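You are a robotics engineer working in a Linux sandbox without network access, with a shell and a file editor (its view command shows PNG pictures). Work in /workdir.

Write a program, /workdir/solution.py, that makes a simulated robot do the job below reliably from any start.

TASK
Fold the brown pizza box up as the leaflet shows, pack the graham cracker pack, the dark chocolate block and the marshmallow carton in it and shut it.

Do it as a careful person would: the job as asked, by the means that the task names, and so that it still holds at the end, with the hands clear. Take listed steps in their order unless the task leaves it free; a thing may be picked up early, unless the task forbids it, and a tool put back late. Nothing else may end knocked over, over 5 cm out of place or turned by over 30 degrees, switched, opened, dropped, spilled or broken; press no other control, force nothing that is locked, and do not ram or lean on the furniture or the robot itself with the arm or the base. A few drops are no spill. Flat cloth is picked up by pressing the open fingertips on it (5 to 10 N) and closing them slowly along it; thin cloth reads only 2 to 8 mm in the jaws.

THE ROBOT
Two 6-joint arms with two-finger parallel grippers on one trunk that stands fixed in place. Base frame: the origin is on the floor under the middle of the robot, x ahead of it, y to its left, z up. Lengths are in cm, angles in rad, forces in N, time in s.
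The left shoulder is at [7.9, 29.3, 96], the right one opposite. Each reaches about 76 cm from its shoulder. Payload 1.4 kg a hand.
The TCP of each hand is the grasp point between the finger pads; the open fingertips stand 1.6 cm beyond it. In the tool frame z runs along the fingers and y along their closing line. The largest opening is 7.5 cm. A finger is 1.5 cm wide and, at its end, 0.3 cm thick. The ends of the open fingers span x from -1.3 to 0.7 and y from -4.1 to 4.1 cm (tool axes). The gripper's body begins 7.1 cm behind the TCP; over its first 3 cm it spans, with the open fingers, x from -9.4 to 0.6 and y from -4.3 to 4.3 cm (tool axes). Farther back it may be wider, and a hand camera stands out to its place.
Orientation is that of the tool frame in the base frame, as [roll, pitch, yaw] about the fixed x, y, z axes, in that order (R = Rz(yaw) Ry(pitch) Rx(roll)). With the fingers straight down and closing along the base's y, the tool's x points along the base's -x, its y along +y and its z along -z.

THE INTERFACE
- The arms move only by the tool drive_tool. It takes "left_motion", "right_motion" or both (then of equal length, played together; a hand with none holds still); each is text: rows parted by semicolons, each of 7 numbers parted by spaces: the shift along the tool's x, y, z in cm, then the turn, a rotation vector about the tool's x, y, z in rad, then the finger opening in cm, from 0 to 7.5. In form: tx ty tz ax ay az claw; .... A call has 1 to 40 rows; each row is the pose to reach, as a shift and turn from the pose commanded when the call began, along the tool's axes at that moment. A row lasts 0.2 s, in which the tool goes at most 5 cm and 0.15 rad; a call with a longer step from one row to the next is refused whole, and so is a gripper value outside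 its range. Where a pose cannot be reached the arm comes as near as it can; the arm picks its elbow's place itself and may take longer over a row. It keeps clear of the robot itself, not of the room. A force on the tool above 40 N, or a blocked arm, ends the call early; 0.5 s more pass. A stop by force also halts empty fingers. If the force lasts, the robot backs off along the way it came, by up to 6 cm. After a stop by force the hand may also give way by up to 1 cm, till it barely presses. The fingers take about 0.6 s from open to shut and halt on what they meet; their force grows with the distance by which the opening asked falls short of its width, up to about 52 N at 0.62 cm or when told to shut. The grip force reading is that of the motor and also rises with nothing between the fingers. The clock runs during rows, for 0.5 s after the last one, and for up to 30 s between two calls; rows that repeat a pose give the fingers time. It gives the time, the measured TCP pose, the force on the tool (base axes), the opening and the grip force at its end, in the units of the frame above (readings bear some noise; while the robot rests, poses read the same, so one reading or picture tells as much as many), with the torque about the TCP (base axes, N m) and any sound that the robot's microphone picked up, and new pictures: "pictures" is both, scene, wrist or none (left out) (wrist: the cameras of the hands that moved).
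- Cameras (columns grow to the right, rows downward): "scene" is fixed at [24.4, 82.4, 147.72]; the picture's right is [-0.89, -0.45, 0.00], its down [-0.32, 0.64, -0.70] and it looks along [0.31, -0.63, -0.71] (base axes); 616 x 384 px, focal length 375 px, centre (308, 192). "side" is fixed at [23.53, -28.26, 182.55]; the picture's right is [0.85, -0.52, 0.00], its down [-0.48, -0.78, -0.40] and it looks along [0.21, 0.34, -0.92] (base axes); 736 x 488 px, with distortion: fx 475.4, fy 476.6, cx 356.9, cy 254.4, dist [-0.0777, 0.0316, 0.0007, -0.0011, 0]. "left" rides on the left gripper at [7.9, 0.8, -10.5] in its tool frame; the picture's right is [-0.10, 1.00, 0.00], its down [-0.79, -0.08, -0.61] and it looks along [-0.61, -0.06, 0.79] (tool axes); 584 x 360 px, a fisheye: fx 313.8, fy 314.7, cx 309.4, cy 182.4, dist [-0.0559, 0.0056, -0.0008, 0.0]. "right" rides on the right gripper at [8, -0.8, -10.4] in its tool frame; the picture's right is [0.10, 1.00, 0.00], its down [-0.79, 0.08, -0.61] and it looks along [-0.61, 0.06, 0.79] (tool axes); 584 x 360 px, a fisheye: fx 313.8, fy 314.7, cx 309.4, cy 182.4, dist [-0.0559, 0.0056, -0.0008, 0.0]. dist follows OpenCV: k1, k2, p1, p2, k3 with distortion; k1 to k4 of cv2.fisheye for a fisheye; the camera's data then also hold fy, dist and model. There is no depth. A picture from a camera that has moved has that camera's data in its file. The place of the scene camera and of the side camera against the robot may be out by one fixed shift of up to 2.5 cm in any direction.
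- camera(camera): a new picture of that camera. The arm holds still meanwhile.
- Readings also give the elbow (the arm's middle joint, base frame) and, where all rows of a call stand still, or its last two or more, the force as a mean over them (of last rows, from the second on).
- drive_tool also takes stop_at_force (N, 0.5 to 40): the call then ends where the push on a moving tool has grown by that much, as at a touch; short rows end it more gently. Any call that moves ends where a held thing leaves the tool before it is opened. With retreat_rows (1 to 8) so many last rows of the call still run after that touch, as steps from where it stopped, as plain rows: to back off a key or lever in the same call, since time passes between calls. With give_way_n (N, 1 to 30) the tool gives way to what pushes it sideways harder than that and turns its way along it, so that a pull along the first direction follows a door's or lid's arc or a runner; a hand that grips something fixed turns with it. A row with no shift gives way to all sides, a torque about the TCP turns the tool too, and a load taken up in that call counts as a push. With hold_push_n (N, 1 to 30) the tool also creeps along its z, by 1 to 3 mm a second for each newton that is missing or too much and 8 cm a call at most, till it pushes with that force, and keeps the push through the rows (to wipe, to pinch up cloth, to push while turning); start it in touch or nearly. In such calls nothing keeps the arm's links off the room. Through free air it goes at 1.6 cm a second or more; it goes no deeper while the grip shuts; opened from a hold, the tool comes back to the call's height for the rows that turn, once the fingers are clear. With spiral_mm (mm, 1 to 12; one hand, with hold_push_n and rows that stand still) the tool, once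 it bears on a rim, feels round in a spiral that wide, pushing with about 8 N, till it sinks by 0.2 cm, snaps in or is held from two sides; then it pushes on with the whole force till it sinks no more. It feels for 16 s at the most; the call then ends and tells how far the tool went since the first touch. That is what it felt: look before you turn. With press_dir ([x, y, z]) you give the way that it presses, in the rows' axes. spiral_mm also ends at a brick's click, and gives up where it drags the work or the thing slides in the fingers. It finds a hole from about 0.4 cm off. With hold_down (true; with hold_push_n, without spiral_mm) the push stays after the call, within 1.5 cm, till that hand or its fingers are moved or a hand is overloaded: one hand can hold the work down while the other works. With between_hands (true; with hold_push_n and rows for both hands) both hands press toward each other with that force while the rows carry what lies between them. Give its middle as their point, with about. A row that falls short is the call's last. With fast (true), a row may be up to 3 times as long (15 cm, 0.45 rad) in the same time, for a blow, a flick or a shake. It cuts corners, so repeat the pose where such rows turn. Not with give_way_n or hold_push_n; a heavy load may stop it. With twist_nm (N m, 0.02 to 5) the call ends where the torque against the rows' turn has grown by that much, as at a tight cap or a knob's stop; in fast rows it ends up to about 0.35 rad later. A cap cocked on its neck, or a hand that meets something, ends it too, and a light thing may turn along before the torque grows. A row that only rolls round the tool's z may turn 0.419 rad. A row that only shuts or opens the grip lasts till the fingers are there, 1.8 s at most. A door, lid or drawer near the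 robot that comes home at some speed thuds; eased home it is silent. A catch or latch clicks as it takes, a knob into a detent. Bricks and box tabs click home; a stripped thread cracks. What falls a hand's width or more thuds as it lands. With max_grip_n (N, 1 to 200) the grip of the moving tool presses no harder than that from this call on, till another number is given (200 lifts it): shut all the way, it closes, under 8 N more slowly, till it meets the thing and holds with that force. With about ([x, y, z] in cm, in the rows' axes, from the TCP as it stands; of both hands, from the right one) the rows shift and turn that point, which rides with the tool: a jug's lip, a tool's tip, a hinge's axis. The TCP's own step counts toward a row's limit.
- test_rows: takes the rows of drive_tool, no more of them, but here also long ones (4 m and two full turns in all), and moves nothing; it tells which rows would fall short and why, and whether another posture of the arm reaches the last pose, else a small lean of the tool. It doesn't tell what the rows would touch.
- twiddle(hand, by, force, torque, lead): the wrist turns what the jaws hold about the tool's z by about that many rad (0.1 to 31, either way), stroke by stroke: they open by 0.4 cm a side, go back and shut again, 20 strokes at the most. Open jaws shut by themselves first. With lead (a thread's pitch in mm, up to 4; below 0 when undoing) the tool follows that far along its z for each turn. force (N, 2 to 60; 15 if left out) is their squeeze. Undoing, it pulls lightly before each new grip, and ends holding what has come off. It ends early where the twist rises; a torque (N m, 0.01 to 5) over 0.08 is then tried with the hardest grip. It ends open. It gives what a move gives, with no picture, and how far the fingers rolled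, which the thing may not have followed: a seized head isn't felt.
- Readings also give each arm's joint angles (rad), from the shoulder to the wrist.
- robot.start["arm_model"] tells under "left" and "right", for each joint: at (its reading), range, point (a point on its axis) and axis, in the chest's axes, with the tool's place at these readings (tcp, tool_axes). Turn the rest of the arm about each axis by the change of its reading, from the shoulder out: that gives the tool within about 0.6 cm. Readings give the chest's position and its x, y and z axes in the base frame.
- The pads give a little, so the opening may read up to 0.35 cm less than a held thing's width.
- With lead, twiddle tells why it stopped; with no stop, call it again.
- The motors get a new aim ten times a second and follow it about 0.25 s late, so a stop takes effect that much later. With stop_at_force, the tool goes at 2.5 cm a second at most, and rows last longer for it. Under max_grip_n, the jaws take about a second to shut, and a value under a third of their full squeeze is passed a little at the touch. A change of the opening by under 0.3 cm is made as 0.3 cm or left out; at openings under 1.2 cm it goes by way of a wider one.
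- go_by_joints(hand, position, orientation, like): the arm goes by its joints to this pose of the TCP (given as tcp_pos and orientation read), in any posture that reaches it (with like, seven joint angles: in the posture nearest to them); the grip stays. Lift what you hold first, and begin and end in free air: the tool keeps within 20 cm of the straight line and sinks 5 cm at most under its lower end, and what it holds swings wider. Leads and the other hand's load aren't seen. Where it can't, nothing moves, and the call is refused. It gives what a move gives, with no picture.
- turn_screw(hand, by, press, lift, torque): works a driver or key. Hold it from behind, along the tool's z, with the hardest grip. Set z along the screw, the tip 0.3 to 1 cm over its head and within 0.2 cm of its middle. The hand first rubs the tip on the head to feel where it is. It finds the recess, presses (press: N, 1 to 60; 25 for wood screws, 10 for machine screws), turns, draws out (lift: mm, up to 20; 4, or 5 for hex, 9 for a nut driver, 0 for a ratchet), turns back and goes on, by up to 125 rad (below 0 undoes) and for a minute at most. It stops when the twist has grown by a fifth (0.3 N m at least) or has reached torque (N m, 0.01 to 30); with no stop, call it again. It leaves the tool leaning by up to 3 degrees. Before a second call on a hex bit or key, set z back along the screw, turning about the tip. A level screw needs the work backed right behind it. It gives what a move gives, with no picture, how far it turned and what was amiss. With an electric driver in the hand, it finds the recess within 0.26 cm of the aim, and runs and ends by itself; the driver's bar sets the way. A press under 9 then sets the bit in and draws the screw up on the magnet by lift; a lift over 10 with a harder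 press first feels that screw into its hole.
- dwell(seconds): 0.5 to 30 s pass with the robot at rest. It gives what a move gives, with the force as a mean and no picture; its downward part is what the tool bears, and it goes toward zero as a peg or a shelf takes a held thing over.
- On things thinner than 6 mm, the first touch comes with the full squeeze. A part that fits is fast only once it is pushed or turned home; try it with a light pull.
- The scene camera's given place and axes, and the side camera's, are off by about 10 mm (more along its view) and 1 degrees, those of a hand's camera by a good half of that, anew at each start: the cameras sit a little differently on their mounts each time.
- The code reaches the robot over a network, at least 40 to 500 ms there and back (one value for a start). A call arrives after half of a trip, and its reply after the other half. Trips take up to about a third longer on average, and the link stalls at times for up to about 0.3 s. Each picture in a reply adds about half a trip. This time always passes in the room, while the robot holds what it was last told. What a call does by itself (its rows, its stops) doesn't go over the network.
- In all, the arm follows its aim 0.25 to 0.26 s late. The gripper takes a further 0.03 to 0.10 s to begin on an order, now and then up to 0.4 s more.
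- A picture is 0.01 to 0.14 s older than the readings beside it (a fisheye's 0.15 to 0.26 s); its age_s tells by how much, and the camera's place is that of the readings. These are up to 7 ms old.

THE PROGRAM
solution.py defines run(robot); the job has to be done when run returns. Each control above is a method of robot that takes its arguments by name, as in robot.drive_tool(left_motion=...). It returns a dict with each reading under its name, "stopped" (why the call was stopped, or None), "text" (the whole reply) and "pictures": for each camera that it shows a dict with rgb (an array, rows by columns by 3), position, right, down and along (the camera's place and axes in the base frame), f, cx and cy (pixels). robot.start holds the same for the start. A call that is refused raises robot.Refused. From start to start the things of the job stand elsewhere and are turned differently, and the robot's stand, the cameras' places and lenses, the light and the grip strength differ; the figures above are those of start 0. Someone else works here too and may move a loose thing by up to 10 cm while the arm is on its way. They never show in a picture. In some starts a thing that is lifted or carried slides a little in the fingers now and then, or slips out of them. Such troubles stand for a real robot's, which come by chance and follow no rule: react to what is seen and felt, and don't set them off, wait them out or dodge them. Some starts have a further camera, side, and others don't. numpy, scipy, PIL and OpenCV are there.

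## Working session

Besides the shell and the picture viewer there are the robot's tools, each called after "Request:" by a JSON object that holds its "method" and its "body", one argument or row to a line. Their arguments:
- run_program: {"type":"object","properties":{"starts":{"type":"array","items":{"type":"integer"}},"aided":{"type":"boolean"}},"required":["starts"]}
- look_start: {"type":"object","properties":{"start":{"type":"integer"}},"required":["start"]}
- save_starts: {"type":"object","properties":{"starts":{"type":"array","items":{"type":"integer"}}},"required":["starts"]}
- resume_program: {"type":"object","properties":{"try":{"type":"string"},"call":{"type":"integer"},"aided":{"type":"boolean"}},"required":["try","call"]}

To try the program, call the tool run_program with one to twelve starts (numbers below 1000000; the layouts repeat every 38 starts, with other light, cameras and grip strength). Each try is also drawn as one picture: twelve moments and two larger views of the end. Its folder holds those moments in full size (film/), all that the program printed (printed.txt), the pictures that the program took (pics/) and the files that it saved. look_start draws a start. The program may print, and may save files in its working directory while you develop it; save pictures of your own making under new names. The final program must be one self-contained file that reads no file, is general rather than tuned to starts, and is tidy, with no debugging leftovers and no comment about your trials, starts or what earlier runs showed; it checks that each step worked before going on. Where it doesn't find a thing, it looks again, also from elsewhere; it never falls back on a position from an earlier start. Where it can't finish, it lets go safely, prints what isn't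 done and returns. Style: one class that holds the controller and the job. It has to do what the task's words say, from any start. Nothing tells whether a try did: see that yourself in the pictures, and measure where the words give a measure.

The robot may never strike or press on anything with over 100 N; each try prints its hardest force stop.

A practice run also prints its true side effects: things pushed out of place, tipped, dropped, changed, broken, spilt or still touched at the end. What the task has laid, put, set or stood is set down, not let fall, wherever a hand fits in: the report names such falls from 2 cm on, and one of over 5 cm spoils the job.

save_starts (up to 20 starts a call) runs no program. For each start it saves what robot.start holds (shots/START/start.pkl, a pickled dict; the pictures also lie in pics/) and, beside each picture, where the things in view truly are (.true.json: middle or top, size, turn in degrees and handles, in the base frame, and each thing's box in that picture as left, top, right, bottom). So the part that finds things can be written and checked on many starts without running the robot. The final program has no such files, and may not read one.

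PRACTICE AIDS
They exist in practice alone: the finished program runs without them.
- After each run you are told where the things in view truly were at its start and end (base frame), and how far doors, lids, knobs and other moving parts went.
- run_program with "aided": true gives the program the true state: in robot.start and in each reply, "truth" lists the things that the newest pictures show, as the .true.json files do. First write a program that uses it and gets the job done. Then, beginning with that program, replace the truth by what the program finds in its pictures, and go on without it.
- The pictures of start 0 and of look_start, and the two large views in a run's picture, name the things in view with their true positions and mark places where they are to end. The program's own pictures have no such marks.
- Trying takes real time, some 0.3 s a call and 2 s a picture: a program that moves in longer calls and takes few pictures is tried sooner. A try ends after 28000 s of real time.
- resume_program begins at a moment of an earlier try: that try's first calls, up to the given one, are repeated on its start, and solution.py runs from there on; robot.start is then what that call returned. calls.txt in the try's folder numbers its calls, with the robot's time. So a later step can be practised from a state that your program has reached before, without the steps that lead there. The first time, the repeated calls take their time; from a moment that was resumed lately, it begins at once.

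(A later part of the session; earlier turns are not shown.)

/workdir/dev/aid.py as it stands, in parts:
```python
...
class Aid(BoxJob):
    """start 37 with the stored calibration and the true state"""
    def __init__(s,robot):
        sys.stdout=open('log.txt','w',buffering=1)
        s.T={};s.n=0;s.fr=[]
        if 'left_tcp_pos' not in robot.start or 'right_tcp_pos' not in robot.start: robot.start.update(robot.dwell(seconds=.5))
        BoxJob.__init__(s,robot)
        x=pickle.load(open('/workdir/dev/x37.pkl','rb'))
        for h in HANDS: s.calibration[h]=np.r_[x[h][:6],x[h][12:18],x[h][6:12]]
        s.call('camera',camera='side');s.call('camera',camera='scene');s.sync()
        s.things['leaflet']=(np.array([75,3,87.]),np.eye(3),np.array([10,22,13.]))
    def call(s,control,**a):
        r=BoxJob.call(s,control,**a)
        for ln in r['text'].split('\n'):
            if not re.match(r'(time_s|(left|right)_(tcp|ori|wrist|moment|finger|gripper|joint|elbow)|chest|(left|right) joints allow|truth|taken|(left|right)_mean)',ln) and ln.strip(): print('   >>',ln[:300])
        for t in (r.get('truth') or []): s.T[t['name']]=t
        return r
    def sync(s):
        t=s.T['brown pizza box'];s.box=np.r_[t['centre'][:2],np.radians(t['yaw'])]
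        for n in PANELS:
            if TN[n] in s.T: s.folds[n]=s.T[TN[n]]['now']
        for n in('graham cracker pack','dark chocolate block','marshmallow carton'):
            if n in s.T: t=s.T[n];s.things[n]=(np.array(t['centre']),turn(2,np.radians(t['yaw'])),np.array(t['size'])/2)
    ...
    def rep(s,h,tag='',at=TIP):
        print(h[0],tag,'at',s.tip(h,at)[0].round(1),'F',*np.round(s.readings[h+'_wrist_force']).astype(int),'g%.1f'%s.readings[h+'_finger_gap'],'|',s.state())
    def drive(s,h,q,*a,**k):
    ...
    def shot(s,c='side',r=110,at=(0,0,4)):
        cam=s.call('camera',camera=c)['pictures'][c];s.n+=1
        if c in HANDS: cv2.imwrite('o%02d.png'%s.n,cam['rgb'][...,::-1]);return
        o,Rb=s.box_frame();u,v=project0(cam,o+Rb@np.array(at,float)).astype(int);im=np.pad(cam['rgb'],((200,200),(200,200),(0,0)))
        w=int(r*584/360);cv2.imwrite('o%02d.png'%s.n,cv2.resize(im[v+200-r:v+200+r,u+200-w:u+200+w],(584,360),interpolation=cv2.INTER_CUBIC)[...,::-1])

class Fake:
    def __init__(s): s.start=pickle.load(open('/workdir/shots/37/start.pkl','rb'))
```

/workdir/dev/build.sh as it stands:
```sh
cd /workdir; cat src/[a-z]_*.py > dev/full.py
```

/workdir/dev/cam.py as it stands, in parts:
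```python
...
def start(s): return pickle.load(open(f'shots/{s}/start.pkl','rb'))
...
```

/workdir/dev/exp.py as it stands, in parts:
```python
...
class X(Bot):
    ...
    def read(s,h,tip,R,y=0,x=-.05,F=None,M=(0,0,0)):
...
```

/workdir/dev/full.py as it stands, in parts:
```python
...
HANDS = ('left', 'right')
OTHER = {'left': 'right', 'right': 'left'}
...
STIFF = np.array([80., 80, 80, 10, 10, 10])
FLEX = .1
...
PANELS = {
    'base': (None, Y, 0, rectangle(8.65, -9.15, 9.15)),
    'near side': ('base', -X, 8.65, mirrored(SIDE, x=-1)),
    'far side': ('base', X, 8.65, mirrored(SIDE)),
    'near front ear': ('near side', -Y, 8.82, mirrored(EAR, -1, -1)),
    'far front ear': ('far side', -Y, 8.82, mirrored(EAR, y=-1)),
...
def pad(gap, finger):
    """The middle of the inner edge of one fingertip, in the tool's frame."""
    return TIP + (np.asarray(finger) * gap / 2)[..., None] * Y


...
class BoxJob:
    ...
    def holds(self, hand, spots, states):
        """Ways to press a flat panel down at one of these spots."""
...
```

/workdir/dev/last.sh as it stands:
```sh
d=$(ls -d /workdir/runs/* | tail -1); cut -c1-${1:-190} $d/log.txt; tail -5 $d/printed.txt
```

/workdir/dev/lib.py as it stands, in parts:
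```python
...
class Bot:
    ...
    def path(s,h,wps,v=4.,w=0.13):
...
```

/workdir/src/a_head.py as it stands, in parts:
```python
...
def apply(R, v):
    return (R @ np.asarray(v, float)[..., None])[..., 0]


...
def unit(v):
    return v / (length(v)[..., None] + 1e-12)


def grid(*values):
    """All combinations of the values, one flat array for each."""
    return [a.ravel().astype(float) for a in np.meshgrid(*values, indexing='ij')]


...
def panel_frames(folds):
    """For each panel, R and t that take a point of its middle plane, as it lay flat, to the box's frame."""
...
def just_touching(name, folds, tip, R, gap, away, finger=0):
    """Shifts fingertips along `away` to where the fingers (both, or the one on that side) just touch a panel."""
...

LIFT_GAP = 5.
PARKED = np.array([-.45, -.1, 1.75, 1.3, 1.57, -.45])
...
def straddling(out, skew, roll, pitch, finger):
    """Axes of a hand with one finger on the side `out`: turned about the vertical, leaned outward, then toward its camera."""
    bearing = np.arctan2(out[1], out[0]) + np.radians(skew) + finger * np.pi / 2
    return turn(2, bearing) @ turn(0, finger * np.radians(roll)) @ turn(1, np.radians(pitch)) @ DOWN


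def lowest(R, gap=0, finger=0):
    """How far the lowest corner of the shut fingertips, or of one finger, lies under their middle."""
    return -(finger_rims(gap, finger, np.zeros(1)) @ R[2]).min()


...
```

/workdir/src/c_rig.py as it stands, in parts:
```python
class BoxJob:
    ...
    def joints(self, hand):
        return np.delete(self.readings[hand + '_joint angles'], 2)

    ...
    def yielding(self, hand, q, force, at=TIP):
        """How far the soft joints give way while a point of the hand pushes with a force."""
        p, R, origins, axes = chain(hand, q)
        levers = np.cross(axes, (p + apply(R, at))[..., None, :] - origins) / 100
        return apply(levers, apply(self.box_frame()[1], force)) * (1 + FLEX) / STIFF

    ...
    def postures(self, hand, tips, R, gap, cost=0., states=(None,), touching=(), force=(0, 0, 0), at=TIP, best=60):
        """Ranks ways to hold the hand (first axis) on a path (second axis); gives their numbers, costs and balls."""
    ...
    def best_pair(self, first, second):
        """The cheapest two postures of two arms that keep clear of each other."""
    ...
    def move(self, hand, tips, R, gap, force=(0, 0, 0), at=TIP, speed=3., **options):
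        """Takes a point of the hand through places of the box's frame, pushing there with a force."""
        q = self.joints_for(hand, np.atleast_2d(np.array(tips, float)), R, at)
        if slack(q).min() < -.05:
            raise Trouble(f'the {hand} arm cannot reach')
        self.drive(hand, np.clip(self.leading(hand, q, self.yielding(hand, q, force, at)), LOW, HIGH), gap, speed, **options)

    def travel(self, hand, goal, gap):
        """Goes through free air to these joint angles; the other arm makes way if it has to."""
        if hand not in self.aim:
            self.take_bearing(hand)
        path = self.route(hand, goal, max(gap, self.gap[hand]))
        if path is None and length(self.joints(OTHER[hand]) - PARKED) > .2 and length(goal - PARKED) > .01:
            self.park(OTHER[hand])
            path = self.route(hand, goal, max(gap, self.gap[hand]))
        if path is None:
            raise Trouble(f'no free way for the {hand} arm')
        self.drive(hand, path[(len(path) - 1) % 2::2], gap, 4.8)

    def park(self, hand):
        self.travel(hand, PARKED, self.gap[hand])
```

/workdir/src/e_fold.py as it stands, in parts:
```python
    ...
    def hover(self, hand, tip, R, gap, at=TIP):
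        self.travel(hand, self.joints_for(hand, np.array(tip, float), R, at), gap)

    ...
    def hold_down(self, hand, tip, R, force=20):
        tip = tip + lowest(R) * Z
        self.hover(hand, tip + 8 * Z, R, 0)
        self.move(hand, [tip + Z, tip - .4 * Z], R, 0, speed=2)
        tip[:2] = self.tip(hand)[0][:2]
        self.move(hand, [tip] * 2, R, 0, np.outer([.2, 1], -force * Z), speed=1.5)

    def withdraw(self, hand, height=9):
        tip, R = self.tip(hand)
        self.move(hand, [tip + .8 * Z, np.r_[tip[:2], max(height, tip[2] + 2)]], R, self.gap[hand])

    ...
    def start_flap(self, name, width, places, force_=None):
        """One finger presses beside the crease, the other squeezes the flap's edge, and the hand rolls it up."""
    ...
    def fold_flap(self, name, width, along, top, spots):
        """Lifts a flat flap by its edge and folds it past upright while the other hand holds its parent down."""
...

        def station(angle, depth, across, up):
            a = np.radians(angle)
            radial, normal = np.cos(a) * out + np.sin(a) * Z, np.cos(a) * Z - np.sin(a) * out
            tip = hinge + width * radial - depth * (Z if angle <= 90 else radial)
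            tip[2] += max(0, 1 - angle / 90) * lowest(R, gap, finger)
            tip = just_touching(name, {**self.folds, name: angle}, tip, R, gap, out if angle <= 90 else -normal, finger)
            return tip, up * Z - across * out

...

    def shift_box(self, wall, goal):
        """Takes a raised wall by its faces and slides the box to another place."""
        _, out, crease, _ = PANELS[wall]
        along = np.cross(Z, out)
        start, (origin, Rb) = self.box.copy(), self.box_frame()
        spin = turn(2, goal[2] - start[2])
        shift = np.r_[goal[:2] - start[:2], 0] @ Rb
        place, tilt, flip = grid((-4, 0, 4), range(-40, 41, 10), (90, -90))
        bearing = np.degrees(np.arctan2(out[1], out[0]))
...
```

```bash
cd /workdir; bash dev/last.sh 150
```

```text
near side start 0.3 right [-7.45 -4.    0.3 ] 0.0 5.0 1.0
r land 2.6 at [-7.4 -4.   0.4] F 1 0 4 g7.5 | 46.6 2.2 y2 t0 
r shut 1.5 at [-7.8 -4.  -0. ] F -1 1 28 g6.7 | 46.5 2.1 y1 t0 
r top -23.6 at [-7.6 -4.1  0.5] F -2 5 25 g6.4 | 46.5 2.1 y1 t0 ns=30
r back -16.4 at [-7.6 -4.   0.5] F -2 2 28 g6.5 | 46.5 2.1 y1 t0 ns=22
r left at [-11.6  -4.    7.9] F 0 -1 -1 g7.5 | 46.5 2.1 y1 t0 ns=11
near side cost 3.3 right 1.0 [-10.  20.  25.] [4.  3.  0.3] [-0.07  0.42  0.91] [-0.48  0.78 -0.4 ]
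r edge at [-14.1   0.    0.9] F -6 0 0 g5.1 | 46.5 2.1 y1 t0 ns=10
r 18 [-13.86   0.     1.31] at [-14.   -0.1   1.5] F -7 -2 -2 g5.1 | 46.5 2.1 y1 t0 ns=17
r 30 [-13.33   0.     2.3 ] at [-13.8  -0.1   2.2] F -7 0 -2 g5.1 | 46.5 2.1 y1 t0 ns=26
r 55 [-11.8    0.     3.89] at [-13.1   0.    3.3] F -7 0 -2 g5.1 | 46.5 2.1 y1 t0 ns=39
r 70 [-10.33   0.     3.91] at [-11.5  -0.1   3.8] F -6 0 3 g5.1 | 46.5 2.1 y1 t0 ns=60
r 80 [-9.46  0.    3.41] at [-9.8 -0.4  2.8] F -7 -3 2 g5.0 | 46.5 2.1 y1 t0 ns=72
r 90 [-8.8   0.    3.45] at [-9.7 -0.5  2.6] F -8 -2 2 g5.0 | 46.5 2.1 y1 t0 ns=73
r 110 [-7.65  0.    3.62] at [-9.5 -0.6  2.5] F -9 -1 2 g5.1 | 46.5 2.1 y1 t0 ns=76
r 120 [-7.11  0.    3.42] at [-9.3 -0.7  1.9] F -8 -1 4 g5.1 | 46.6 2.1 y1 t0 ns=78
r 135 [-6.35  0.    2.94] at [-9.2 -1.1  0.8] F -10 -2 2 g5.1 | 46.6 2.1 y2 t0 ns=77
r done at [-8.7 -0.4 10.1] F 0 1 0 g5.0 | 46.6 2.1 y2 t0 ns=42
shift 0.0 left 0.0 -90.0 0.0
l gripped at [-8.7 -0.1  3. ] F 6 -4 -1 g1.7 | 46.6 2.1 y2 t0 ns=42
l moved at [-17.    8.7   3. ] F 3 -2 0 g0.0 | 42.9 3.7 y-5 t0 ns=33
l left at [-9.2  0.1  9.7] F 0 0 -2 g4.5 | 44.6 3.6 y-5 t0 ns=33
far side start 9.9 right [ 7.45 -4.    0.3 ] -10.0 30.0 -1.0
r land 2.2 at [ 7.4 -3.8  0.8] F 7 3 0 g7.5 | 44.6 3.6 y-5 t0 ns=33
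r shut 1.7 at [ 7.6 -3.7  0.7] F 3 2 19 g6.8 | 44.7 3.5 y-5 t0 ns=33
r top -22.5 at [ 6.4 -3.7  0.2] F 0 -1 12 g3.2 | 44.9 3.4 y-5 t0 ns=33
r back -13.0 at [ 5.3 -3.7  0.1] F -3 2 14 g0.3 | 45.1 3.3 y-5 t0 ns=33
r left at [11.1 -4.5  8.3] F -1 -1 -3 g7.5 | 45.0 3.4 y-5 t0 ns=33
far side cost 35.8 right -1.0 [ 0. -5. 45.] [-3.   0.   0.3] [-0.04  0.2   0.98] [-0.5  -0.85  0.16]
r edge at [11.3  1.2  0.7] F -8 -2 4 g5.0 | 45.0 3.4 y-5 t0 ns=33
r 8 [14.   0.   1.5] at [10.   1.6  1.1] F -2 0 1 g5.0 | 45.0 3.4 y-5 t0 ns=33
r 20 [13.77  0.    2.54] at [9.2 1.3 1.8] F -3 -2 1 g5.0 | 45.0 3.4 y-5 t0 ns=33
r 55 [11.85  0.    4.95] at [7.3 0.6 3.3] F 9 4 -2 g5.0 | 45.0 3.4 y-5 t0 ns=33
r 70 [10.78  0.    3.94] at [ 5.7 -0.5  0.9] F 2 0 0 g5.0 | 45.0 3.4 y-5 t0 ns=33
r 80 [9.96 0.   3.43] at [ 5.6 -0.5  0.9] F 5 2 3 g5.0 | 45.0 3.4 y-5 t0 ns=33
r 90 [9.   0.   3.45] at [ 5.1 -0.8  0.8] F 2 -1 3 g5.0 | 45.0 3.4 y-5 t0 ns=33
r 110 [7.7  0.   3.64] at [ 3.7 -0.9  0.9] F 8 2 1 g5.0 | 45.0 3.4 y-5 t0 ns=33
r 120 [7.2  0.   3.47] at [ 3.  -1.   0.9] F -4 -2 5 g5.0 | 45.0 3.4 y-5 t0 ns=33
r 135 [6.46 0.   3.05] at [ 2.9 -0.9  0.9] F 3 -2 8 g5.0 | 45.0 3.4 y-5 t0 ns=33
r done at [8.8 0.1 8.8] F 0 1 -2 g5.0 | 45.0 3.4 y-5 t0 ns=33
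```

```bash
cd /workdir; python3 - <<'E'
s=open('src/c_rig.py').read()
s=s.replace('''    def travel(self''','''    def shove(self, hand, tips, R, gap, at, forces, frames, limits, speed=.8):
        """Pushes through places one at a time, learning from each miss what more force it takes, in turning frames."""
        learnt = np.zeros(3)
        for tip, axes, opening, force, frame, limit in zip(tips, np.broadcast_to(R, (len(tips), 3, 3)), np.broadcast_to(gap, len(tips)), forces, frames, limits):
            learnt = np.clip(learnt, -np.array(limit), limit)
            self.move(hand, [tip], axes, opening, [force + frame @ learnt], at, speed)
            q = self.joints(hand)
            give = 10 * self.yielding(hand, q, np.eye(3), at) * STIFF / (1 + FLEX)
            compliance = (give * (1 + FLEX) / STIFF) @ give.T
            self.rep(hand, '%s %s' % (tip.round(1), (force + frame @ learnt).round(1)), at)
            learnt = learnt + .85 * np.linalg.solve(compliance, tip - self.tip(hand, at)[0]) @ frame

    def travel(self''')
open('src/c_rig.py','w').write(s)
s=open('src/e_fold.py').read()
old=s[s.index("        def station("):s.index("    def shift_box")]
new='''        def station(angle, depth):
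            a = np.radians(angle)
            radial, normal = np.cos(a) * out + np.sin(a) * Z, np.cos(a) * Z - np.sin(a) * out
            tip = hinge + width * radial - depth * (Z if angle <= 90 else radial)
            tip[2] += max(0, 1 - angle / 90) * lowest(R, gap, finger)
            tip = just_touching(name, {**self.folds, name: angle}, tip, R, gap, out if angle <= 90 else -normal, finger)
            return tip, np.array([radial, np.cross(Z, out), normal]).T

        self.hold_down(OTHER[hand], spot, axes, 25)
        first = self.folds[name]
        bite = min(1.5, width * np.sin(np.radians(first)) + .2)
        edge = station(first, bite)[0]
        self.hover(hand, edge + 1.2 * out + 8 * Z, R, gap, at)
        self.move(hand, [edge + 1.2 * out + Z], R, gap, at=at)
        self.move(hand, [edge + 1.2 * out, edge, edge], R, gap, [0 * Z, -1 * out, Z - 4 * out], at, .8)
        self.rep(hand, 'edge', at)
        angles = np.r_[np.arange(first + 9, top - 6, 13), top]
        tips, frames = zip(*[station(angle, np.interp(angle, [first, first + 50], [bite, 1.5])) for angle in angles])
        forces = np.c_[np.interp(angles, [25, 90], [-4.5, 0]), 0 * angles, np.interp(angles, [70, 110], [4.8, 6]) * strength]
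        self.shove(hand, tips, R, gap, at, apply(np.array(frames), forces), frames, [(3 * (angle > 45), 2, 5) for angle in angles])
        tips, frames = zip(*[station(top * share, 1.5) for share in (.9, .75, .6, .5)])
        self.move(hand, tips, R, gap, np.array(frames)[..., 2] * strength * np.c_[[4.5, 2.5, .5, 0]], at, .6)
        self.move(hand, [tips[-1] + .5 * out + Z, tips[-1] + .5 * out + 6 * Z], R, gap, at=at)
        self.withdraw(OTHER[hand])
        self.rep(hand, 'done')

'''
s=s.replace(old,new)
open('src/e_fold.py','w').write(s)
E
bash dev/build.sh; cat runs/033*/calls.txt | head -22 | tr '\n' ';'
cat > solution.py <<'E'
import sys
sys.path.insert(0,'/workdir/dev')
from aid import *
def run(robot):
    b=Aid(robot)
    b.fold_flap('near side',5.5,0*Y,135,[(3,0,0),(6,0,.3),(4,3,.5),(4,-3,.5)]);b.sync()
    b.shift_box('near side',[38,10,0]);b.sync()
    b.start_flap('far side',5.5,(0,-4,4));b.sync()
    b.fold_flap('far side',5.5,0*Y,135,[(-1,0,0),(-3,0,.2),(-2,-4,.5),(-2,4,.5)]);b.sync()
E
```

```text
1 0.2 s camera;2 0.6 s camera;3 1.7 s go_by_joints;4 5.0 s drive_tool;5 5.9 s go_by_joints;6 7.3 s drive_tool;7 12.5 s drive_tool;8 14.2 s drive_tool;9 18.0 s drive_tool;10 20.4 s drive_tool;11 25.8 s drive_tool;12 27.3 s drive_tool;13 31.4 s drive_tool;14 33.0 s drive_tool;15 39.2 s drive_tool;16 43.6 s drive_tool;17 45.5 s drive_tool;18 48.0 s drive_tool;19 52.0 s drive_tool;20 53.3 s drive_tool;21 55.9 s drive_tool;22 57.7 s drive_tool;
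```

```bash
cd /workdir; python3 - <<'E'
s=open('dev/aid.py').read()
s=s.replace("def __init__(s,robot):\n        sys.stdout","def __init__(s,robot,n0=0):\n        s.nc=n0;sys.stdout")
s=s.replace("robot.start.update(robot.dwell(seconds=.5))","robot.start.update(robot.dwell(seconds=.5));s.nc+=1")
s=s.replace("r=BoxJob.call(s,control,**a)\n","r=BoxJob.call(s,control,**a);s.nc+=1\n")
s=s.replace("print(h[0],tag,","print('#%d'%s.nc,h[0],tag,")
open('dev/aid.py','w').write(s)
E
sed -i 's/b=Aid(robot)/b=Aid(robot,14)/' solution.py
```

```text
(no output)
```

Request:
{"method": "resume_program", "body": {
  "try": "runs/033_start37",
  "call": 14,
  "aided": true
}}

```text
start 37: the program ran to its end; ended at 159 s after 58 calls; force stops 0; side effects: none; picture: runs/034_start37/film.png
truly, at the start (base frame, cm): brown pizza box middle [46.6, 2.2, 74.1], turned 2.0 degrees; graham cracker pack middle [22.1, -27.0, 75.1], turned -92.0 degrees; brown pizza box inside top [46.6, 2.4, 74.3], turned 2.0 degrees; dark chocolate block middle [40.6, -22.0, 74.8], turned -162.0 degrees; marshmallow carton middle [40.9, -37.2, 75.3], turned -142.0 degrees; brown pizza box left side middle [35.2, 1.8, 74.1], turned to -0.0 degrees (shut 90.0, open 0.0); brown pizza box left front ear middle [35.6, -9.9, 74.1], turned to -0.0 degrees (shut 90.0, open 0.0); brown pizza box left back ear middle [34.9, 13.6, 74.1], turned to 0.0 degrees (shut 90.0, open 0.0); brown pizza box front wall middle [47.0, -9.7, 74.1], turned to -0.0 degrees (shut 90.0, open 0.0); brown pizza box wall top middle [47.1, -12.8, 74.1], turned to -0.0 degrees (shut 90.0, open 0.0); brown pizza box inner wall middle [47.2, -15.9, 74.1], turned to -0.0 degrees (shut 90.0, open 0.0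); brown pizza box back wall middle [46.3, 14.1, 74.1], turned to -0.0 degrees (shut 90.0, open 0.0); brown pizza box left lid wing middle [35.6, 25.5, 74.1], turned to 0.0 degrees (shut 90.0, open 0.0); brown pizza box right side middle [58.1, 2.5, 74.1], turned to -0.0 degrees (shut 90.0, open 0.0); brown pizza box right front ear middle [58.4, -9.2, 74.1], turned to -0.0 degrees (shut 90.0, open 0.0); brown pizza box lid middle [46.0, 25.5, 74.1], turned to 0.0 degrees (shut 90.0, open 0.0)
truly, at the end (base frame, cm): brown pizza box middle [38.8, 9.9, 74.2], turned -1.0 degrees; graham cracker pack middle [22.1, -27.0, 75.1], turned -92.0 degrees; brown pizza box inside top [38.8, 10.1, 74.3], turned -1.0 degrees; dark chocolate block middle [40.7, -22.1, 74.8], turned -163.0 degrees; marshmallow carton middle [40.9, -37.2, 75.3], turned -142.0 degrees; brown pizza box right side middle [48.4, 9.7, 76.7], turned to 69.8 degrees (shut 90.0, open 0.0); brown pizza box left side middle [29.2, 10.2, 76.8], turned to 70.3 degrees (shut 90.0, open 0.0); brown pizza box left front ear middle [29.0, -1.6, 76.7], turned to -0.1 degrees (shut 90.0, open 0.0); brown pizza box front wall middle [38.5, -2.0, 74.2], turned to 0.1 degrees (shut 90.0, open 0.0); brown pizza box right back ear middle [48.6, 21.5, 76.7], turned to -0.0 degrees (shut 90.0, open 0.0); brown pizza box right front ear middle [48.1, -2.0, 76.7], turned to -0.1 degrees (shut 90.0, open 0.0); brown pizza box wall top middle [38.5, -5.1, 74.2], turned to 0.0 degrees (shut 90.0, open 0.0); brown pizza box inner wall middle [38.4, -8.1, 74.2], turned to 0.0 degrees (shut 90.0, open 0.0); brown pizza box back wall middle [39.1, 21.9, 74.2], turned to -0.0 degrees (shut 90.0, open 0.0); brown pizza box left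 back ear middle [29.5, 21.9, 76.7], turned to -0.1 degrees (shut 90.0, open 0.0); leaflet middle [72.5, 8.0, 87.3], turned -83.0 degrees
truly, parts that move: brown pizza box left side turns from 90 (shut) to 0 (open) degrees: -0 at the start, -0 to 134.2 on the way, 70.3 at the end; brown pizza box left front ear turns from 90 (shut) to 0 (open) degrees: -0 at the start, -0.1 to -0 on the way, -0.1 at the end; brown pizza box left back ear turns from 90 (shut) to 0 (open) degrees: 0 at the start, -0.1 to 0 on the way, -0.1 at the end; brown pizza box front wall turns from 90 (shut) to 0 (open) degrees: -0 at the start, -0 to 0.2 on the way, 0.1 at the end; brown pizza box wall top turns from 90 (shut) to 0 (open) degrees: -0 at the start, -0 to -0 on the way, 0 at the end; brown pizza box inner wall turns from 90 (shut) to 0 (open) degrees: -0 at the start, -0 to -0 on the way, 0 at the end; brown pizza box back wall turns from 90 (shut) to 0 (open) degrees: -0 at the start, -0 to 0.1 on the way, -0 at the end; brown pizza box left lid wing turns from 90 (shut) to 0 (open) degrees: 0 at the start, 0 to 0 on the way, 0 at the end
```

```bash
cd /workdir; bash dev/last.sh 150
```

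```text
near side cost 3.3 right 1.0 [-10.  20.  25.] [4.  3.  0.3] [-0.07  0.42  0.91] [-0.48  0.78 -0.4 ]
#25 r edge at [-14.1  -0.1   0.5] F -8 -4 1 g5.0 | 46.5 2.1 y1 t0 ns=11
#26 r [-13.7   0.    1. ] [5.9 0.  3. ] at [-13.9  -0.2   1.1] F -4 3 -3 g5.1 | 46.5 2.1 y1 t0 ns=18
#27 r [-13.1   0.    2. ] [5.3 0.9 0.9] at [-13.7  -0.2   1.6] F -1 3 -4 g5.1 | 46.5 2.1 y1 t0 ns=24
#28 r [-12.3   0.    2.9] [5.3 0.7 0.7] at [-13.4  -0.2   2.1] F -7 -1 -3 g5.1 | 46.5 2.1 y1 t0 ns=30
#29 r [-11.3   0.    3.5] [5.9 0.2 1.3] at [-12.8  -0.2   3. ] F -7 0 2 g5.1 | 46.5 2.1 y1 t0 ns=43
#30 r [-10.2   0.    4. ] [ 7.6  0.6 -0.8] at [-8.8  0.   4.5] F -6 -1 0 g5.0 | 46.5 2.1 y1 t0 ns=90
#31 r [-9.2  0.   4.2] [ 5.8  0.4 -0.2] at [-8.4  0.1  4.5] F -3 0 0 g5.0 | 46.5 2.1 y1 t0 ns=96
#32 r [-8.3  0.   4.1] [ 5.   0.1 -0.4] at [-7.9  0.2  4.4] F -7 -3 1 g5.0 | 46.5 2.1 y1 t0 ns=102
#33 r [-7.5  0.   4. ] [ 4.6 -0.  -1.6] at [-7.   0.3  4.3] F -8 -4 3 g5.0 | 46.5 2.1 y1 t0 ns=113
#34 r [-6.7  0.   3.6] [ 3.7 -0.3 -2.4] at [-6.5  0.4  4.1] F -7 -4 5 g5.0 | 46.5 2.1 y1 t0 ns=121
#35 r [-6.1  0.   3.2] [ 3.2 -0.3 -4. ] at [-5.7  0.4  3.5] F -7 -4 4 g5.0 | 46.5 2.1 y1 t0 ns=134
#38 r done at [-8.8 -0.5 10.4] F 0 -1 -1 g5.0 | 46.5 2.1 y1 t0 ns=70
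shift 0.0 left 0.0 -90.0 0.0
#42 l gripped at [-8.7 -0.1  3. ] F -3 3 1 g1.7 | 47.3 2.3 y2 t0 ns=72
#43 l moved at [-16.3   8.    3.4] F 3 -4 0 g0.3 | 39.0 9.9 y-1 t0 ns=88
#44 l left at [-9.2  0.2  9.9] F 0 0 -1 g4.5 | 39.0 9.9 y-1 t0 ns=71
far side start 1.1 left [7.45 4.   0.3 ] 0.0 5.0 1.0
#46 l land 2.3 at [7.4 4.2 0.5] F 2 0 0 g7.5 | 39.0 9.9 y-1 t0 ns=71
#48 l shut 2.9 at [7.  4.3 0.5] F 0 -1 33 g6.5 | 39.1 9.9 y-1 t0 ns=70 fs=1
#49 l top -25.8 at [7.4 4.1 0.3] F 3 -1 15 g4.9 | 38.9 9.9 y-1 t0 ns=70 fs=10
#50 l back -14.1 at [ 5.3  4.2 -0.1] F 2 -2 21 g0.8 | 39.0 9.9 y-1 t0 ns=70 fs=10
#52 l left at [10.8  4.4  8.3] F 0 -1 -3 g7.5 | 38.8 10.0 y-1 t0 ns=70 fs=10
far side cost 5.1 left -1.0 [  0.   3. -20.] [-2.  -4.   0.3] [-0.21  0.    0.98] [ 0.49 -0.87  0.1 ]
#59 l edge at [13.8  0.1  0.5] F -4 2 0 g5.0 | 38.8 10.0 y-1 t0 ns=70 fs=13
#60 l [13.8  0.   0.9] [-5.8  0.   3. ] at [13.7  0.1  1.4] F 8 1 -3 g5.0 | 38.8 10.0 y-1 t0 ns=70 fs=22
#61 l [13.3  0.   1.9] [-5.2 -0.7  0.7] at [13.5  0.2  1.8] F 6 0 -1 g5.0 | 38.8 10.0 y-1 t0 ns=70 fs=28
#62 l [12.6  0.   2.8] [-4.9 -0.9  0.3] at [13.2  0.1  2.5] F 8 -1 -3 g5.0 | 38.8 10.0 y-1 t0 ns=70 fs=35
#63 l [11.6  0.   3.4] [-5.5 -0.6  0.9] at [12.   0.1  3.8] F 9 0 -2 g5.0 | 38.8 10.0 y-1 t0 ns=70 fs=53
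#64 l [10.5  0.   3.9] [-5.5 -1.  -0.1] at [11.   0.2  4.5] F 10 1 2 g5.0 | 38.8 10.0 y-1 t0 ns=70 fs=66
#65 l [9.3 0.  4.1] [-5.4 -1.8 -1.8] at [ 8.7 -0.2  4. ] F 5 1 1 g5.0 | 38.8 10.0 y-1 t0 ns=70 fs=91
#66 l [8.3 0.  4.1] [-4.8 -1.4 -2.4] at [ 8.1 -0.3  4.1] F 7 0 2 g5.0 | 38.8 10.0 y-1 t0 ns=70 fs=99
#67 l [7.5 0.  4. ] [-4.5 -0.8 -3. ] at [ 7.2 -0.3  3.7] F 5 -1 3 g5.0 | 38.8 10.0 y-1 t0 ns=70 fs=113
#68 l [6.7 0.  3.7] [-3.9  0.  -3. ] at [ 6.6 -0.2  3.4] F 4 -1 2 g5.0 | 38.8 10.0 y-1 t0 ns=70 fs=124
#69 l [6.1 0.  3.2] [-3.6  0.8 -2.9] at [ 6.1 -0.2  3. ] F 6 -2 2 g5.0 | 38.8 10.0 y-1 t0 ns=70 fs=134
#72 l done at [ 8.7 -0.1  9.5] F 0 0 -2 g5.0 | 38.8 9.9 y-1 t0 ns=70 fs=70
```

```bash
cd /workdir; cat > src/f_ears.py <<'E'

    def ear_path(self, name, R, finger):
        """Places of the inner fingertip, openings and pushes that sweep an ear round and back onto its wall."""
        side, ahead, crease, _ = PANELS[name]
        out = PANELS[side][1]
        tips, pushes = [], []
        for angle in (-12, 0, 25, 50, 75, 100, 120, 138):
            folds = {**self.folds, side: 80, name: angle}
            Rp, tp = panel_frames(folds)[name]
            tip = Rp @ (11.6 * out + (crease + 3.8) * ahead) + tp
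            tip[2] = 3.1
            push = unit(Rp[:, 2] * [1, 1, 0])
            tips.append(just_touching(name, folds, tip, R, 0, -push, -finger))
            pushes.append(push * np.interp(angle, [-12, 25], [0, 2]))
        tips[0] += (max(11.6, tips[0] @ out) - tips[0] @ out) * out
        tips = np.array(tips)
        return tips, np.clip(12 - tips @ out, 1.5, 7.5), np.array(pushes)

    def plan_ear(self, name):
        side, ahead, crease, _ = PANELS[name]
        out = PANELS[side][1]
        skew, roll, pitch, finger = grid((-20, -10, 0, 10, 20), (-10, 0, 10, 20), range(-30, 41, 10), (1, -1))
        R = straddling(out, skew, roll, pitch, finger)
        middles = np.array([(12.5, 12.6, 10), (12.5, 12.6, 3.1), (9.5, 12.5, 3.1), (8.3, 9.5, 3.1), (9, 5.8, 3.1), (8.3, 9.5, 10)]) @ [out, ahead, Z]
        cost = (pitch / 25) ** 2 + (skew / 15) ** 2 + ((roll - 4) / 12) ** 2 + (R[:, :, 0] @ ahead > 0)
        spots = [np.r_[(-a * out - b * ahead)[:2], c] for a, b, c in ((0, 0, 0), (3, 3, 0), (0, 4, .1), (3, -2, .2), (4.5, 4.5, .5))]
        options = []
        for hand in HANDS:
            places, axes, holding = self.holds(OTHER[hand], spots, [self.folds])
            total, i, j = self.best_pair(self.postures(hand, middles, R, 5, cost, touching=[name, side]), holding)
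            if i is not None:
                options.append((total, hand, R[i], finger[i], places[j], axes[j], (skew[i], roll[i], pitch[i])))
        return min(options, key=lambda option: option[0], default=(np.inf,))

    def fold_ear(self, name):
        """Sweeps an ear round with one finger and pinches it against its wall, while the other hand holds the base."""
        cost, hand, R, finger, spot, axes, info = self.plan_ear(name)
        print(name, 'cost %.1f' % cost, hand, finger, np.array(info), spot, -axes[:, 2], axes[:, 0])
        out = PANELS[PANELS[name][0]][1]
        tips, gaps, pushes = self.ear_path(name, R, finger)
        at = pad(gaps, -finger)
        self.hold_down(OTHER[hand], spot, axes, 20)
        self.hover(hand, tips[0] + 7 * Z, R, gaps[0], at[0])
        for k in range(len(tips)):
            self.move(hand, tips[k], R, gaps[k], pushes[k], at[k], 1.2)
            self.rep(hand, str(tips[k].round(1)), at[k])
        shut = tips[-1] + (8.9 - tips[-1] @ out) * out
        self.move(hand, [shut + .5 * (tips[-1] - shut) + .3 * out] + [shut - .4 * out] * 3, R, [4, 0, 0, 0], speed=1, max_grip_n=14)
        self.rep(hand, 'pinched')
        self.move(hand, [shut - .6 * out, shut - 1.2 * out], R, [1.8, 3.6], speed=.6, max_grip_n=200)
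        self.move(hand, tips[:3:-1], R, gaps[:3:-1], pushes[:3:-1] * np.c_[[.7, .4, 0, 0]], at[:3:-1], .7)
        self.move(hand, tips[4] + 7 * Z, R, gaps[4], at=at[4])
        self.withdraw(OTHER[hand])
        self.rep(hand, 'done')
E
bash dev/build.sh
cat > solution.py <<'E'
import sys
sys.path.insert(0,'/workdir/dev')
from aid import *
def run(robot):
    b=Aid(robot,72)
    b.fold_ear('near front ear');b.sync()
    b.fold_ear('far front ear');b.sync()
    b.park('left');b.park('right');b.shot();b.shot('scene',70)
E
tail -3 runs/034*/calls.txt
```

```text
70 154.9 s drive_tool
71 156.3 s drive_tool
72 158.6 s drive_tool
```

Request:
{"method": "resume_program", "body": {
  "try": "runs/034_start37",
  "call": 72,
  "aided": true
}}

```text
start 37: the program ran to its end; ended at 244 s after 43 calls; force stops 0; side effects: none; picture: runs/035_start37/film.png
truly, at the start (base frame, cm): brown pizza box middle [46.6, 2.2, 74.1], turned 2.0 degrees; graham cracker pack middle [22.1, -27.0, 75.1], turned -92.0 degrees; brown pizza box inside top [46.6, 2.4, 74.3], turned 2.0 degrees; dark chocolate block middle [40.6, -22.0, 74.8], turned -162.0 degrees; marshmallow carton middle [40.9, -37.2, 75.3], turned -142.0 degrees; brown pizza box left side middle [35.2, 1.8, 74.1], turned to -0.0 degrees (shut 90.0, open 0.0); brown pizza box left front ear middle [35.6, -9.9, 74.1], turned to -0.0 degrees (shut 90.0, open 0.0); brown pizza box left back ear middle [34.9, 13.6, 74.1], turned to 0.0 degrees (shut 90.0, open 0.0); brown pizza box front wall middle [47.0, -9.7, 74.1], turned to -0.0 degrees (shut 90.0, open 0.0); brown pizza box wall top middle [47.1, -12.8, 74.1], turned to -0.0 degrees (shut 90.0, open 0.0); brown pizza box inner wall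 middle [47.2, -15.9, 74.1], turned to -0.0 degrees (shut 90.0, open 0.0); brown pizza box back wall middle [46.3, 14.1, 74.1], turned to -0.0 degrees (shut 90.0, open 0.0); brown pizza box left lid wing middle [35.6, 25.5, 74.1], turned to 0.0 degrees (shut 90.0, open 0.0); brown pizza box right side middle [58.1, 2.5, 74.1], turned to -0.0 degrees (shut 90.0, open 0.0); brown pizza box right front ear middle [58.4, -9.2, 74.1], turned to -0.0 degrees (shut 90.0, open 0.0); brown pizza box lid middle [46.0, 25.5, 74.1], turned to 0.0 degrees (shut 90.0, open 0.0)
truly, at the end (base frame, cm): brown pizza box middle [39.1, 9.9, 74.2], turned 0.0 degrees; graham cracker pack middle [22.1, -27.0, 75.1], turned -92.0 degrees; brown pizza box inside top [39.1, 10.0, 74.3], turned 0.0 degrees; dark chocolate block middle [40.7, -22.1, 74.8], turned -163.0 degrees; marshmallow carton middle [40.9, -37.2, 75.3], turned -142.0 degrees; brown pizza box left lid wing middle [28.7, 33.5, 74.2], turned to 0.0 degrees (shut 90.0, open 0.0); brown pizza box lid flap middle [39.1, 44.1, 74.2], turned to 0.0 degrees (shut 90.0, open 0.0); brown pizza box lid middle [39.1, 33.2, 74.2], turned to -0.0 degrees (shut 90.0, open 0.0); brown pizza box left back ear middle [29.5, 21.6, 76.7], turned to -0.1 degrees (shut 90.0, open 0.0); brown pizza box right lid wing middle [49.4, 33.6, 74.2], turned to 0.0 degrees (shut 90.0, open 0.0); brown pizza box back wall middle [39.1, 21.8, 74.2], turned to 0.0 degrees (shut 90.0, open 0.0); brown pizza box right back ear middle [49.0, 21.7, 76.6], turned to -0.0 degrees (shut 90.0, open 0.0); brown pizza box left side middle [29.6, 9.8, 76.8], turned to 70.5 degrees (shut 90.0, open 0.0)
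truly, parts that move: brown pizza box left side turns from 90 (shut) to 0 (open) degrees: -0 at the start, -0 to 134.2 on the way, 70.5 at the end; brown pizza box left front ear turns from 90 (shut) to 0 (open) degrees: -0 at the start, -0.1 to 7.5 on the way, 0.1 at the end; brown pizza box left back ear turns from 90 (shut) to 0 (open) degrees: 0 at the start, -0.1 to 0 on the way, -0.1 at the end; brown pizza box front wall turns from 90 (shut) to 0 (open) degrees: -0 at the start, -1.8 to 0.2 on the way, 0 at the end; brown pizza box wall top turns from 90 (shut) to 0 (open) degrees: -0 at the start, -0 to 1.4 on the way, 0.9 at the end; brown pizza box inner wall turns from 90 (shut) to 0 (open) degrees: -0 at the start, -0 to -0 on the way, 0 at the end; brown pizza box back wall turns from 90 (shut) to 0 (open) degrees: -0 at the start, -0 to 0.5 on the way, 0 at the end; brown pizza box left lid wing turns from 90 (shut) to 0 (open) degrees: 0 at the start, 0 to 0 on the way, 0 at the end
```

```bash
cd /workdir; bash dev/last.sh 150
```

```text
near front ear cost 1.2 right 1.0 [0. 0. 0.] [3.  3.  0.3] [0.1  0.18 0.98] [ 0.01 -0.98  0.18]
#81 r [-11.6 -12.2   3.1] at [-11.6 -12.2   3.3] F 0 1 1 g1.5 | 38.8 9.9 y-1 t0 ns=70 fs=70
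#82 r [-10.6 -12.6   3.1] at [-10.6 -12.4   3.4] F -3 -1 1 g1.5 | 38.8 9.9 y-1 t0 ns=77 fs=70 nfe=2
#83 r [ -9.7 -13.3   3.1] at [ -9.2 -12.4   3.3] F 0 0 0 g2.3 | 38.8 9.9 y-1 t0 ns=93 fs=70 nfe=5
#84 r [ -8.3 -13.7   3.1] at [ -8.2 -12.3   3.2] F -1 1 0 g3.7 | 38.8 9.9 y-1 t0 ns=102 fs=70 nfe=8
#85 r [ -6.4 -13.1   3.1] at [ -7.8 -12.6   3.2] F -7 -6 2 g5.5 | 38.9 9.9 y-1 t0 ns=107 fs=70 nfe=7 fw=-1 wt=1
#86 r [ -5.  -11.1   3.1] at [ -7.5 -12.6   3.3] F -6 -6 3 g7.0 | 38.9 9.9 y-1 t0 ns=112 fs=70 nfe=7 fw=-2 wt=1
#87 r [-4.8 -8.9  3.1] at [ -7.8 -11.7   3.3] F -4 -6 2 g7.2 | 38.9 9.9 y-1 t0 ns=114 fs=70 nfe=7 fw=-2 wt=1
#88 r [-5.5 -7.   3.1] at [-8.3 -9.7  3.2] F -5 -7 2 g6.5 | 38.9 9.9 y-1 t0 ns=108 fs=70 nfe=7 fw=-1 wt=1
#89 r pinched at [-9.9 -8.5  3.1] F -5 -5 1 g3.2 | 38.9 9.9 y-1 t0 ns=104 fs=70 nfe=1 wt=1
#93 r done at [ -9.3 -13.    9.9] F 0 0 0 g5.6 | 39.1 9.9 y0 t0 ns=71 fs=70 wt=1
far front ear cost 1.6 right 1.0 [ 10.   0. -20.] [-3.   3.   0.3] [0.04 0.2  0.98] [-0.5  -0.85  0.2 ]
#99 r [ 11.6 -12.3   3.1] at [ 11.8 -12.3   3.5] F -7 -2 2 g1.5 | 39.1 9.9 y0 t0 ns=71 fs=70 wt=1
#100 r [ 10.5 -12.6   3.1] at [ 10.4 -12.7   2.8] F -5 -2 1 g1.4 | 39.1 9.9 y0 t0 ns=71 fs=72 ffe=8 wt=1
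#101 r [  8.6 -12.8   3.1] at [  8.1 -12.5   3. ] F 6 1 -1 g3.3 | 39.1 9.9 y0 t0 ns=71 fs=86 ffe=20 wt=1
#102 r [  6.9 -12.    3.1] at [  6.4 -11.6   3.1] F 8 2 -2 g5.1 | 39.1 9.9 y0 t0 ns=71 fs=85 ffe=52 wt=1
#103 r [  5.8 -10.6   3.1] at [  5.6 -10.1   3.2] F 2 0 0 g6.2 | 39.1 9.9 y0 t0 ns=71 fs=72 ffe=81 wt=1
#104 r [ 5.3 -9.   3.1] at [ 5.7 -8.4  3.7] F 0 -1 1 g6.5 | 39.1 9.9 y0 t0 ns=71 fs=68 ffe=105 wt=1
#105 r [ 5.6 -7.5  3.1] at [ 6.4 -7.1  3.6] F -8 -6 1 g6.5 | 39.1 9.9 y0 t0 ns=71 fs=66 ffe=123 wt=1
#106 r [ 6.3 -6.4  3.1] at [ 7.2 -6.   3.6] F 0 -1 0 g5.7 | 39.1 9.9 y0 t0 ns=71 fs=62 ffe=140 wt=1
#107 r pinched at [ 8.7 -6.1  3.3] F -7 -4 1 g1.4 | 39.1 9.9 y0 t0 ns=71 fs=82 ffe=162 wt=1
#111 r done at [  8.8 -10.2   9.7] F 2 0 -1 g6.2 | 39.1 9.9 y0 t0 ns=70 fs=62 ffe=94 wt=1
```

```bash
cd /workdir; cat > src/f_ears.py <<'E'

    def ear_path(self, name, R, finger):
        """Places and pushes for the outer fingertip to sweep an ear round, low down, and back onto its wall."""
        side, ahead, crease, _ = PANELS[name]
        out = PANELS[side][1]
        tips, pushes = [], []
        for angle in (0, 25, 50, 75, 100, 125, 148, 166):
            folds = {**self.folds, side: np.interp(angle, [50, 110], [87, self.folds[side]]), name: angle}
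            Rp, tp = panel_frames(folds)[name]
            tip = Rp @ (10.3 * out + (crease + np.interp(angle, [20, 90, 160], [5.1, 4.3, 4])) * ahead) + tp
            tip[2] = 1.4 + lowest(R, EAR_GAP, finger)
            push = unit(Rp[:, 2] * [1, 1, 0])
            tips.append(just_touching(name, folds, tip, R, EAR_GAP, -push, finger))
            pushes.append(push * np.interp(angle, [0, 25], [1, 2]))
        return np.array(tips), np.array(pushes)

    def plan_ear(self, name):
        side, ahead, crease, _ = PANELS[name]
        out = PANELS[side][1]
        skew, roll, pitch, finger = grid((-20, -10, 0, 10, 20), (0, 5, 10, 15), range(-20, 31, 10), (1, -1))
        R = straddling(out, skew, roll, pitch, finger)
        middles = np.array([(9.5, 14, 9), (9.5, 14, 1.5), (7, 14, 1.5), (2.3, 10, 1.5), (5.5, 5, 1.5), (2.3, 10, 9)]) @ [out, ahead, Z]
        cost = (pitch / 20) ** 2 + (skew / 12) ** 2 + ((roll - 10) / 10) ** 2 + 1e3 * (R[:, :, 0] @ ahead > 0)
        spots = [np.r_[(-a * out - b * ahead)[:2], c] for a, b, c in ((3, 3, 0), (0, 5, .1), (5, 0, .2), (5, 5, .4), (2, 7, .5))]
        options = []
        for hand in HANDS:
            places, axes, holding = self.holds(OTHER[hand], spots, [self.folds])
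            total, i, j = self.best_pair(self.postures(hand, middles, R, EAR_GAP, cost, touching=[name, side]), holding)
            if i is not None:
                options.append((total, hand, R[i], finger[i], places[j], axes[j], (skew[i], roll[i], pitch[i])))
        return min(options, key=lambda option: option[0], default=(np.inf,))

    def fold_ear(self, name):
        """Sweeps an ear round with one finger, while the other hand holds the base."""
        cost, hand, R, finger, spot, axes, info = self.plan_ear(name)
        print(name, 'cost %.1f' % cost, hand, finger, np.array(info), spot, -axes[:, 2], axes[:, 0])
        side = PANELS[name][0]
        out = PANELS[side][1]
        tips, pushes = self.ear_path(name, R, finger)
        at = pad(EAR_GAP, finger)
        entry = just_touching(name, self.folds, tips[0], R, EAR_GAP, out, finger) + .8 * out
        self.hold_down(OTHER[hand], spot, axes, 20)
        self.hover(hand, entry + 8 * Z, R, EAR_GAP, at)
        self.move(hand, entry, R, EAR_GAP, at=at)
        for k in range(len(tips)):
            self.move(hand, tips[k], R, EAR_GAP, pushes[k], at, 1.2)
            self.rep(hand, str(tips[k].round(1)), at)
        self.move(hand, tips[:2:-1], R, EAR_GAP, pushes[:2:-1] * np.c_[[.7, .5, .2, 0, 0]], at, .7)
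        self.move(hand, tips[3] + 8 * Z, R, EAR_GAP, at=at)
        self.withdraw(OTHER[hand])
        self.rep(hand, 'done')
E
sed -i 's/^LIFT_GAP = 5.$/LIFT_GAP, EAR_GAP = 5., 4./' src/a_head.py
bash dev/build.sh
```

```text
(no output)
```

Request:
{"method": "resume_program", "body": {
  "try": "runs/034_start37",
  "call": 72,
  "aided": true
}}

```text
start 37: the program crashed; ended at 171 s after 5 calls; force stops 0; side effects: none; picture: runs/036_start37/film.png
truly, at the start (base frame, cm): brown pizza box middle [46.6, 2.2, 74.1], turned 2.0 degrees; graham cracker pack middle [22.1, -27.0, 75.1], turned -92.0 degrees; brown pizza box inside top [46.6, 2.4, 74.3], turned 2.0 degrees; dark chocolate block middle [40.6, -22.0, 74.8], turned -162.0 degrees; marshmallow carton middle [40.9, -37.2, 75.3], turned -142.0 degrees; brown pizza box left side middle [35.2, 1.8, 74.1], turned to -0.0 degrees (shut 90.0, open 0.0); brown pizza box left front ear middle [35.6, -9.9, 74.1], turned to -0.0 degrees (shut 90.0, open 0.0); brown pizza box left back ear middle [34.9, 13.6, 74.1], turned to 0.0 degrees (shut 90.0, open 0.0); brown pizza box front wall middle [47.0, -9.7, 74.1], turned to -0.0 degrees (shut 90.0, open 0.0); brown pizza box wall top middle [47.1, -12.8, 74.1], turned to -0.0 degrees (shut 90.0, open 0.0); brown pizza box inner wall middle [47.2, -15.9, 74.1], turned to -0.0 degrees (shut 90.0, open 0.0); brown pizza box back wall middle [46.3, 14.1, 74.1], turned to -0.0 degrees (shut 90.0, open 0.0); brown pizza box left lid wing middle [35.6, 25.5, 74.1], turned to 0.0 degrees (shut 90.0, open 0.0); brown pizza box right side middle [58.1, 2.5, 74.1], turned to -0.0 degrees (shut 90.0, open 0.0); brown pizza box right front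 ear middle [58.4, -9.2, 74.1], turned to -0.0 degrees (shut 90.0, open 0.0); brown pizza box lid middle [46.0, 25.5, 74.1], turned to 0.0 degrees (shut 90.0, open 0.0)
truly, at the end (base frame, cm): brown pizza box middle [38.8, 9.9, 74.2], turned -1.0 degrees; graham cracker pack middle [22.1, -27.0, 75.1], turned -92.0 degrees; brown pizza box inside top [38.8, 10.1, 74.3], turned -1.0 degrees; dark chocolate block middle [40.7, -22.1, 74.8], turned -163.0 degrees; marshmallow carton middle [40.9, -37.2, 75.3], turned -142.0 degrees; brown pizza box right side middle [48.4, 9.7, 76.7], turned to 69.8 degrees (shut 90.0, open 0.0); brown pizza box back wall middle [39.1, 21.9, 74.2], turned to -0.0 degrees (shut 90.0, open 0.0); brown pizza box right back ear middle [48.6, 21.5, 76.7], turned to -0.0 degrees (shut 90.0, open 0.0); brown pizza box left side middle [29.2, 10.2, 76.8], turned to 70.3 degrees (shut 90.0, open 0.0); brown pizza box left front ear middle [29.0, -1.6, 76.7], turned to -0.1 degrees (shut 90.0, open 0.0); brown pizza box front wall middle [38.5, -2.0, 74.2], turned to 0.1 degrees (shut 90.0, open 0.0); brown pizza box left back ear middle [29.5, 21.9, 76.7], turned to -0.1 degrees (shut 90.0, open 0.0); brown pizza box wall top middle [38.5, -5.1, 74.2], turned to 0.0 degrees (shut 90.0, open 0.0); brown pizza box right front ear middle [48.1, -2.0, 76.7], turned to -0.1 degrees (shut 90.0, open 0.0); brown pizza box inner wall middle [38.4, -8.1, 74.2], turned to 0.0 degrees (shut 90.0, open 0.0); brown pizza box lid middle [39.3, 33.3, 74.1], turned to 0.0 degrees (shut 90.0, open 0.0)
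truly, parts that move: brown pizza box left side turns from 90 (shut) to 0 (open) degrees: -0 at the start, -0 to 70.3 on the way, 70.3 at the end; brown pizza box left front ear turns from 90 (shut) to 0 (open) degrees: -0 at the start, -0.1 to -0 on the way, -0.1 at the end; brown pizza box left back ear turns from 90 (shut) to 0 (open) degrees: 0 at the start, -0.1 to 0 on the way, -0.1 at the end; brown pizza box front wall turns from 90 (shut) to 0 (open) degrees: -0 at the start, -0 to 0.1 on the way, 0.1 at the end; brown pizza box wall top turns from 90 (shut) to 0 (open) degrees: -0 at the start, -0 to -0 on the way, 0 at the end; brown pizza box inner wall turns from 90 (shut) to 0 (open) degrees: -0 at the start, -0 to -0 on the way, 0 at the end; brown pizza box back wall turns from 90 (shut) to 0 (open) degrees: -0 at the start, -0 to -0 on the way, -0 at the end; brown pizza box left lid wing turns from 90 (shut) to 0 (open) degrees: 0 at the start, 0 to 0 on the way, 0 at the end
Traceback (most recent call last):
  File "solution.py", line 6, in run
    b.fold_ear('near front ear');b.sync()
    ~~~~~~~~~~^^^^^^^^^^^^^^^^^^
  File "/workdir/dev/full.py", line 695, in fold_ear
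    self.hold_down(OTHER[hand], spot, axes, 20)
    ~~~~~~~~~~~~~~^^^^^^^^^^^^^^^^^^^^^^^^^^^^^
  File "/workdir/dev/full.py", line 508, in hold_down
    self.move(hand, [tip + Z, tip - .4 * Z], R, 0, speed=2)
    ~~~~~~~~~^^^^^^^^^^^^^^^^^^^^^^^^^^^^^^^^^^^^^^^^^^^^^^
  File "/workdir/dev/full.py", line 462, in move
    self.drive(hand, np.clip(self.leading(hand, q, self.yielding(hand, q, force, at)), LOW, HIGH), gap, speed, **options)
    ~~~~~~~~~~^^^^^^^^^^^^^^^^^^^^^^^^^^^^^^^^^^^^^^^^^^^^^^^^^^^^^^^^^^^^^^^^^^^^^^^^^^^^^^^^^^^^^^^^^^^^^^^^^^^^^^^^^^^
  File "/workdir/dev/aid.py", line 37, in drive
    try: BoxJob.drive(s,h,q,*a,**k)
         ~~~~~~~~~~~~^^^^^^^^^^^^^^
  File "/workdir/dev/full.py", line 453, in drive
    raise Trouble(f'the {hand} arm stopped: {reply["stopped"] or "out of reach"}')
full.Trouble: the left arm stopped: out of reach
```

```bash
cd /workdir; bash dev/last.sh 150
```

```text
near front ear cost 5.3 right -1.0 [ 20.  10. -20.] [3.  3.  0.3] [0.04 0.2  0.98] [-0.5   0.85 -0.16]
   >> left hand out of reach, approached as far as the arm can: row 5 (row 5: the arm would meet the other arm; short by 0.9 cm and 0.0 rad)
#77 l STOP at [3.  3.  1.2] F -4 2 2 g0.0 | 38.8 9.9 y-1 t0 ns=70 fs=70
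q left [-0.    0.03  0.   -0.02 -0.01 -0.01]
    try: BoxJob.drive(s,h,q,*a,**k)
         ~~~~~~~~~~~~^^^^^^^^^^^^^^
  File "/workdir/dev/full.py", line 453, in drive
    raise Trouble(f'the {hand} arm stopped: {reply["stopped"] or "out of reach"}')
full.Trouble: the left arm stopped: out of reach
```

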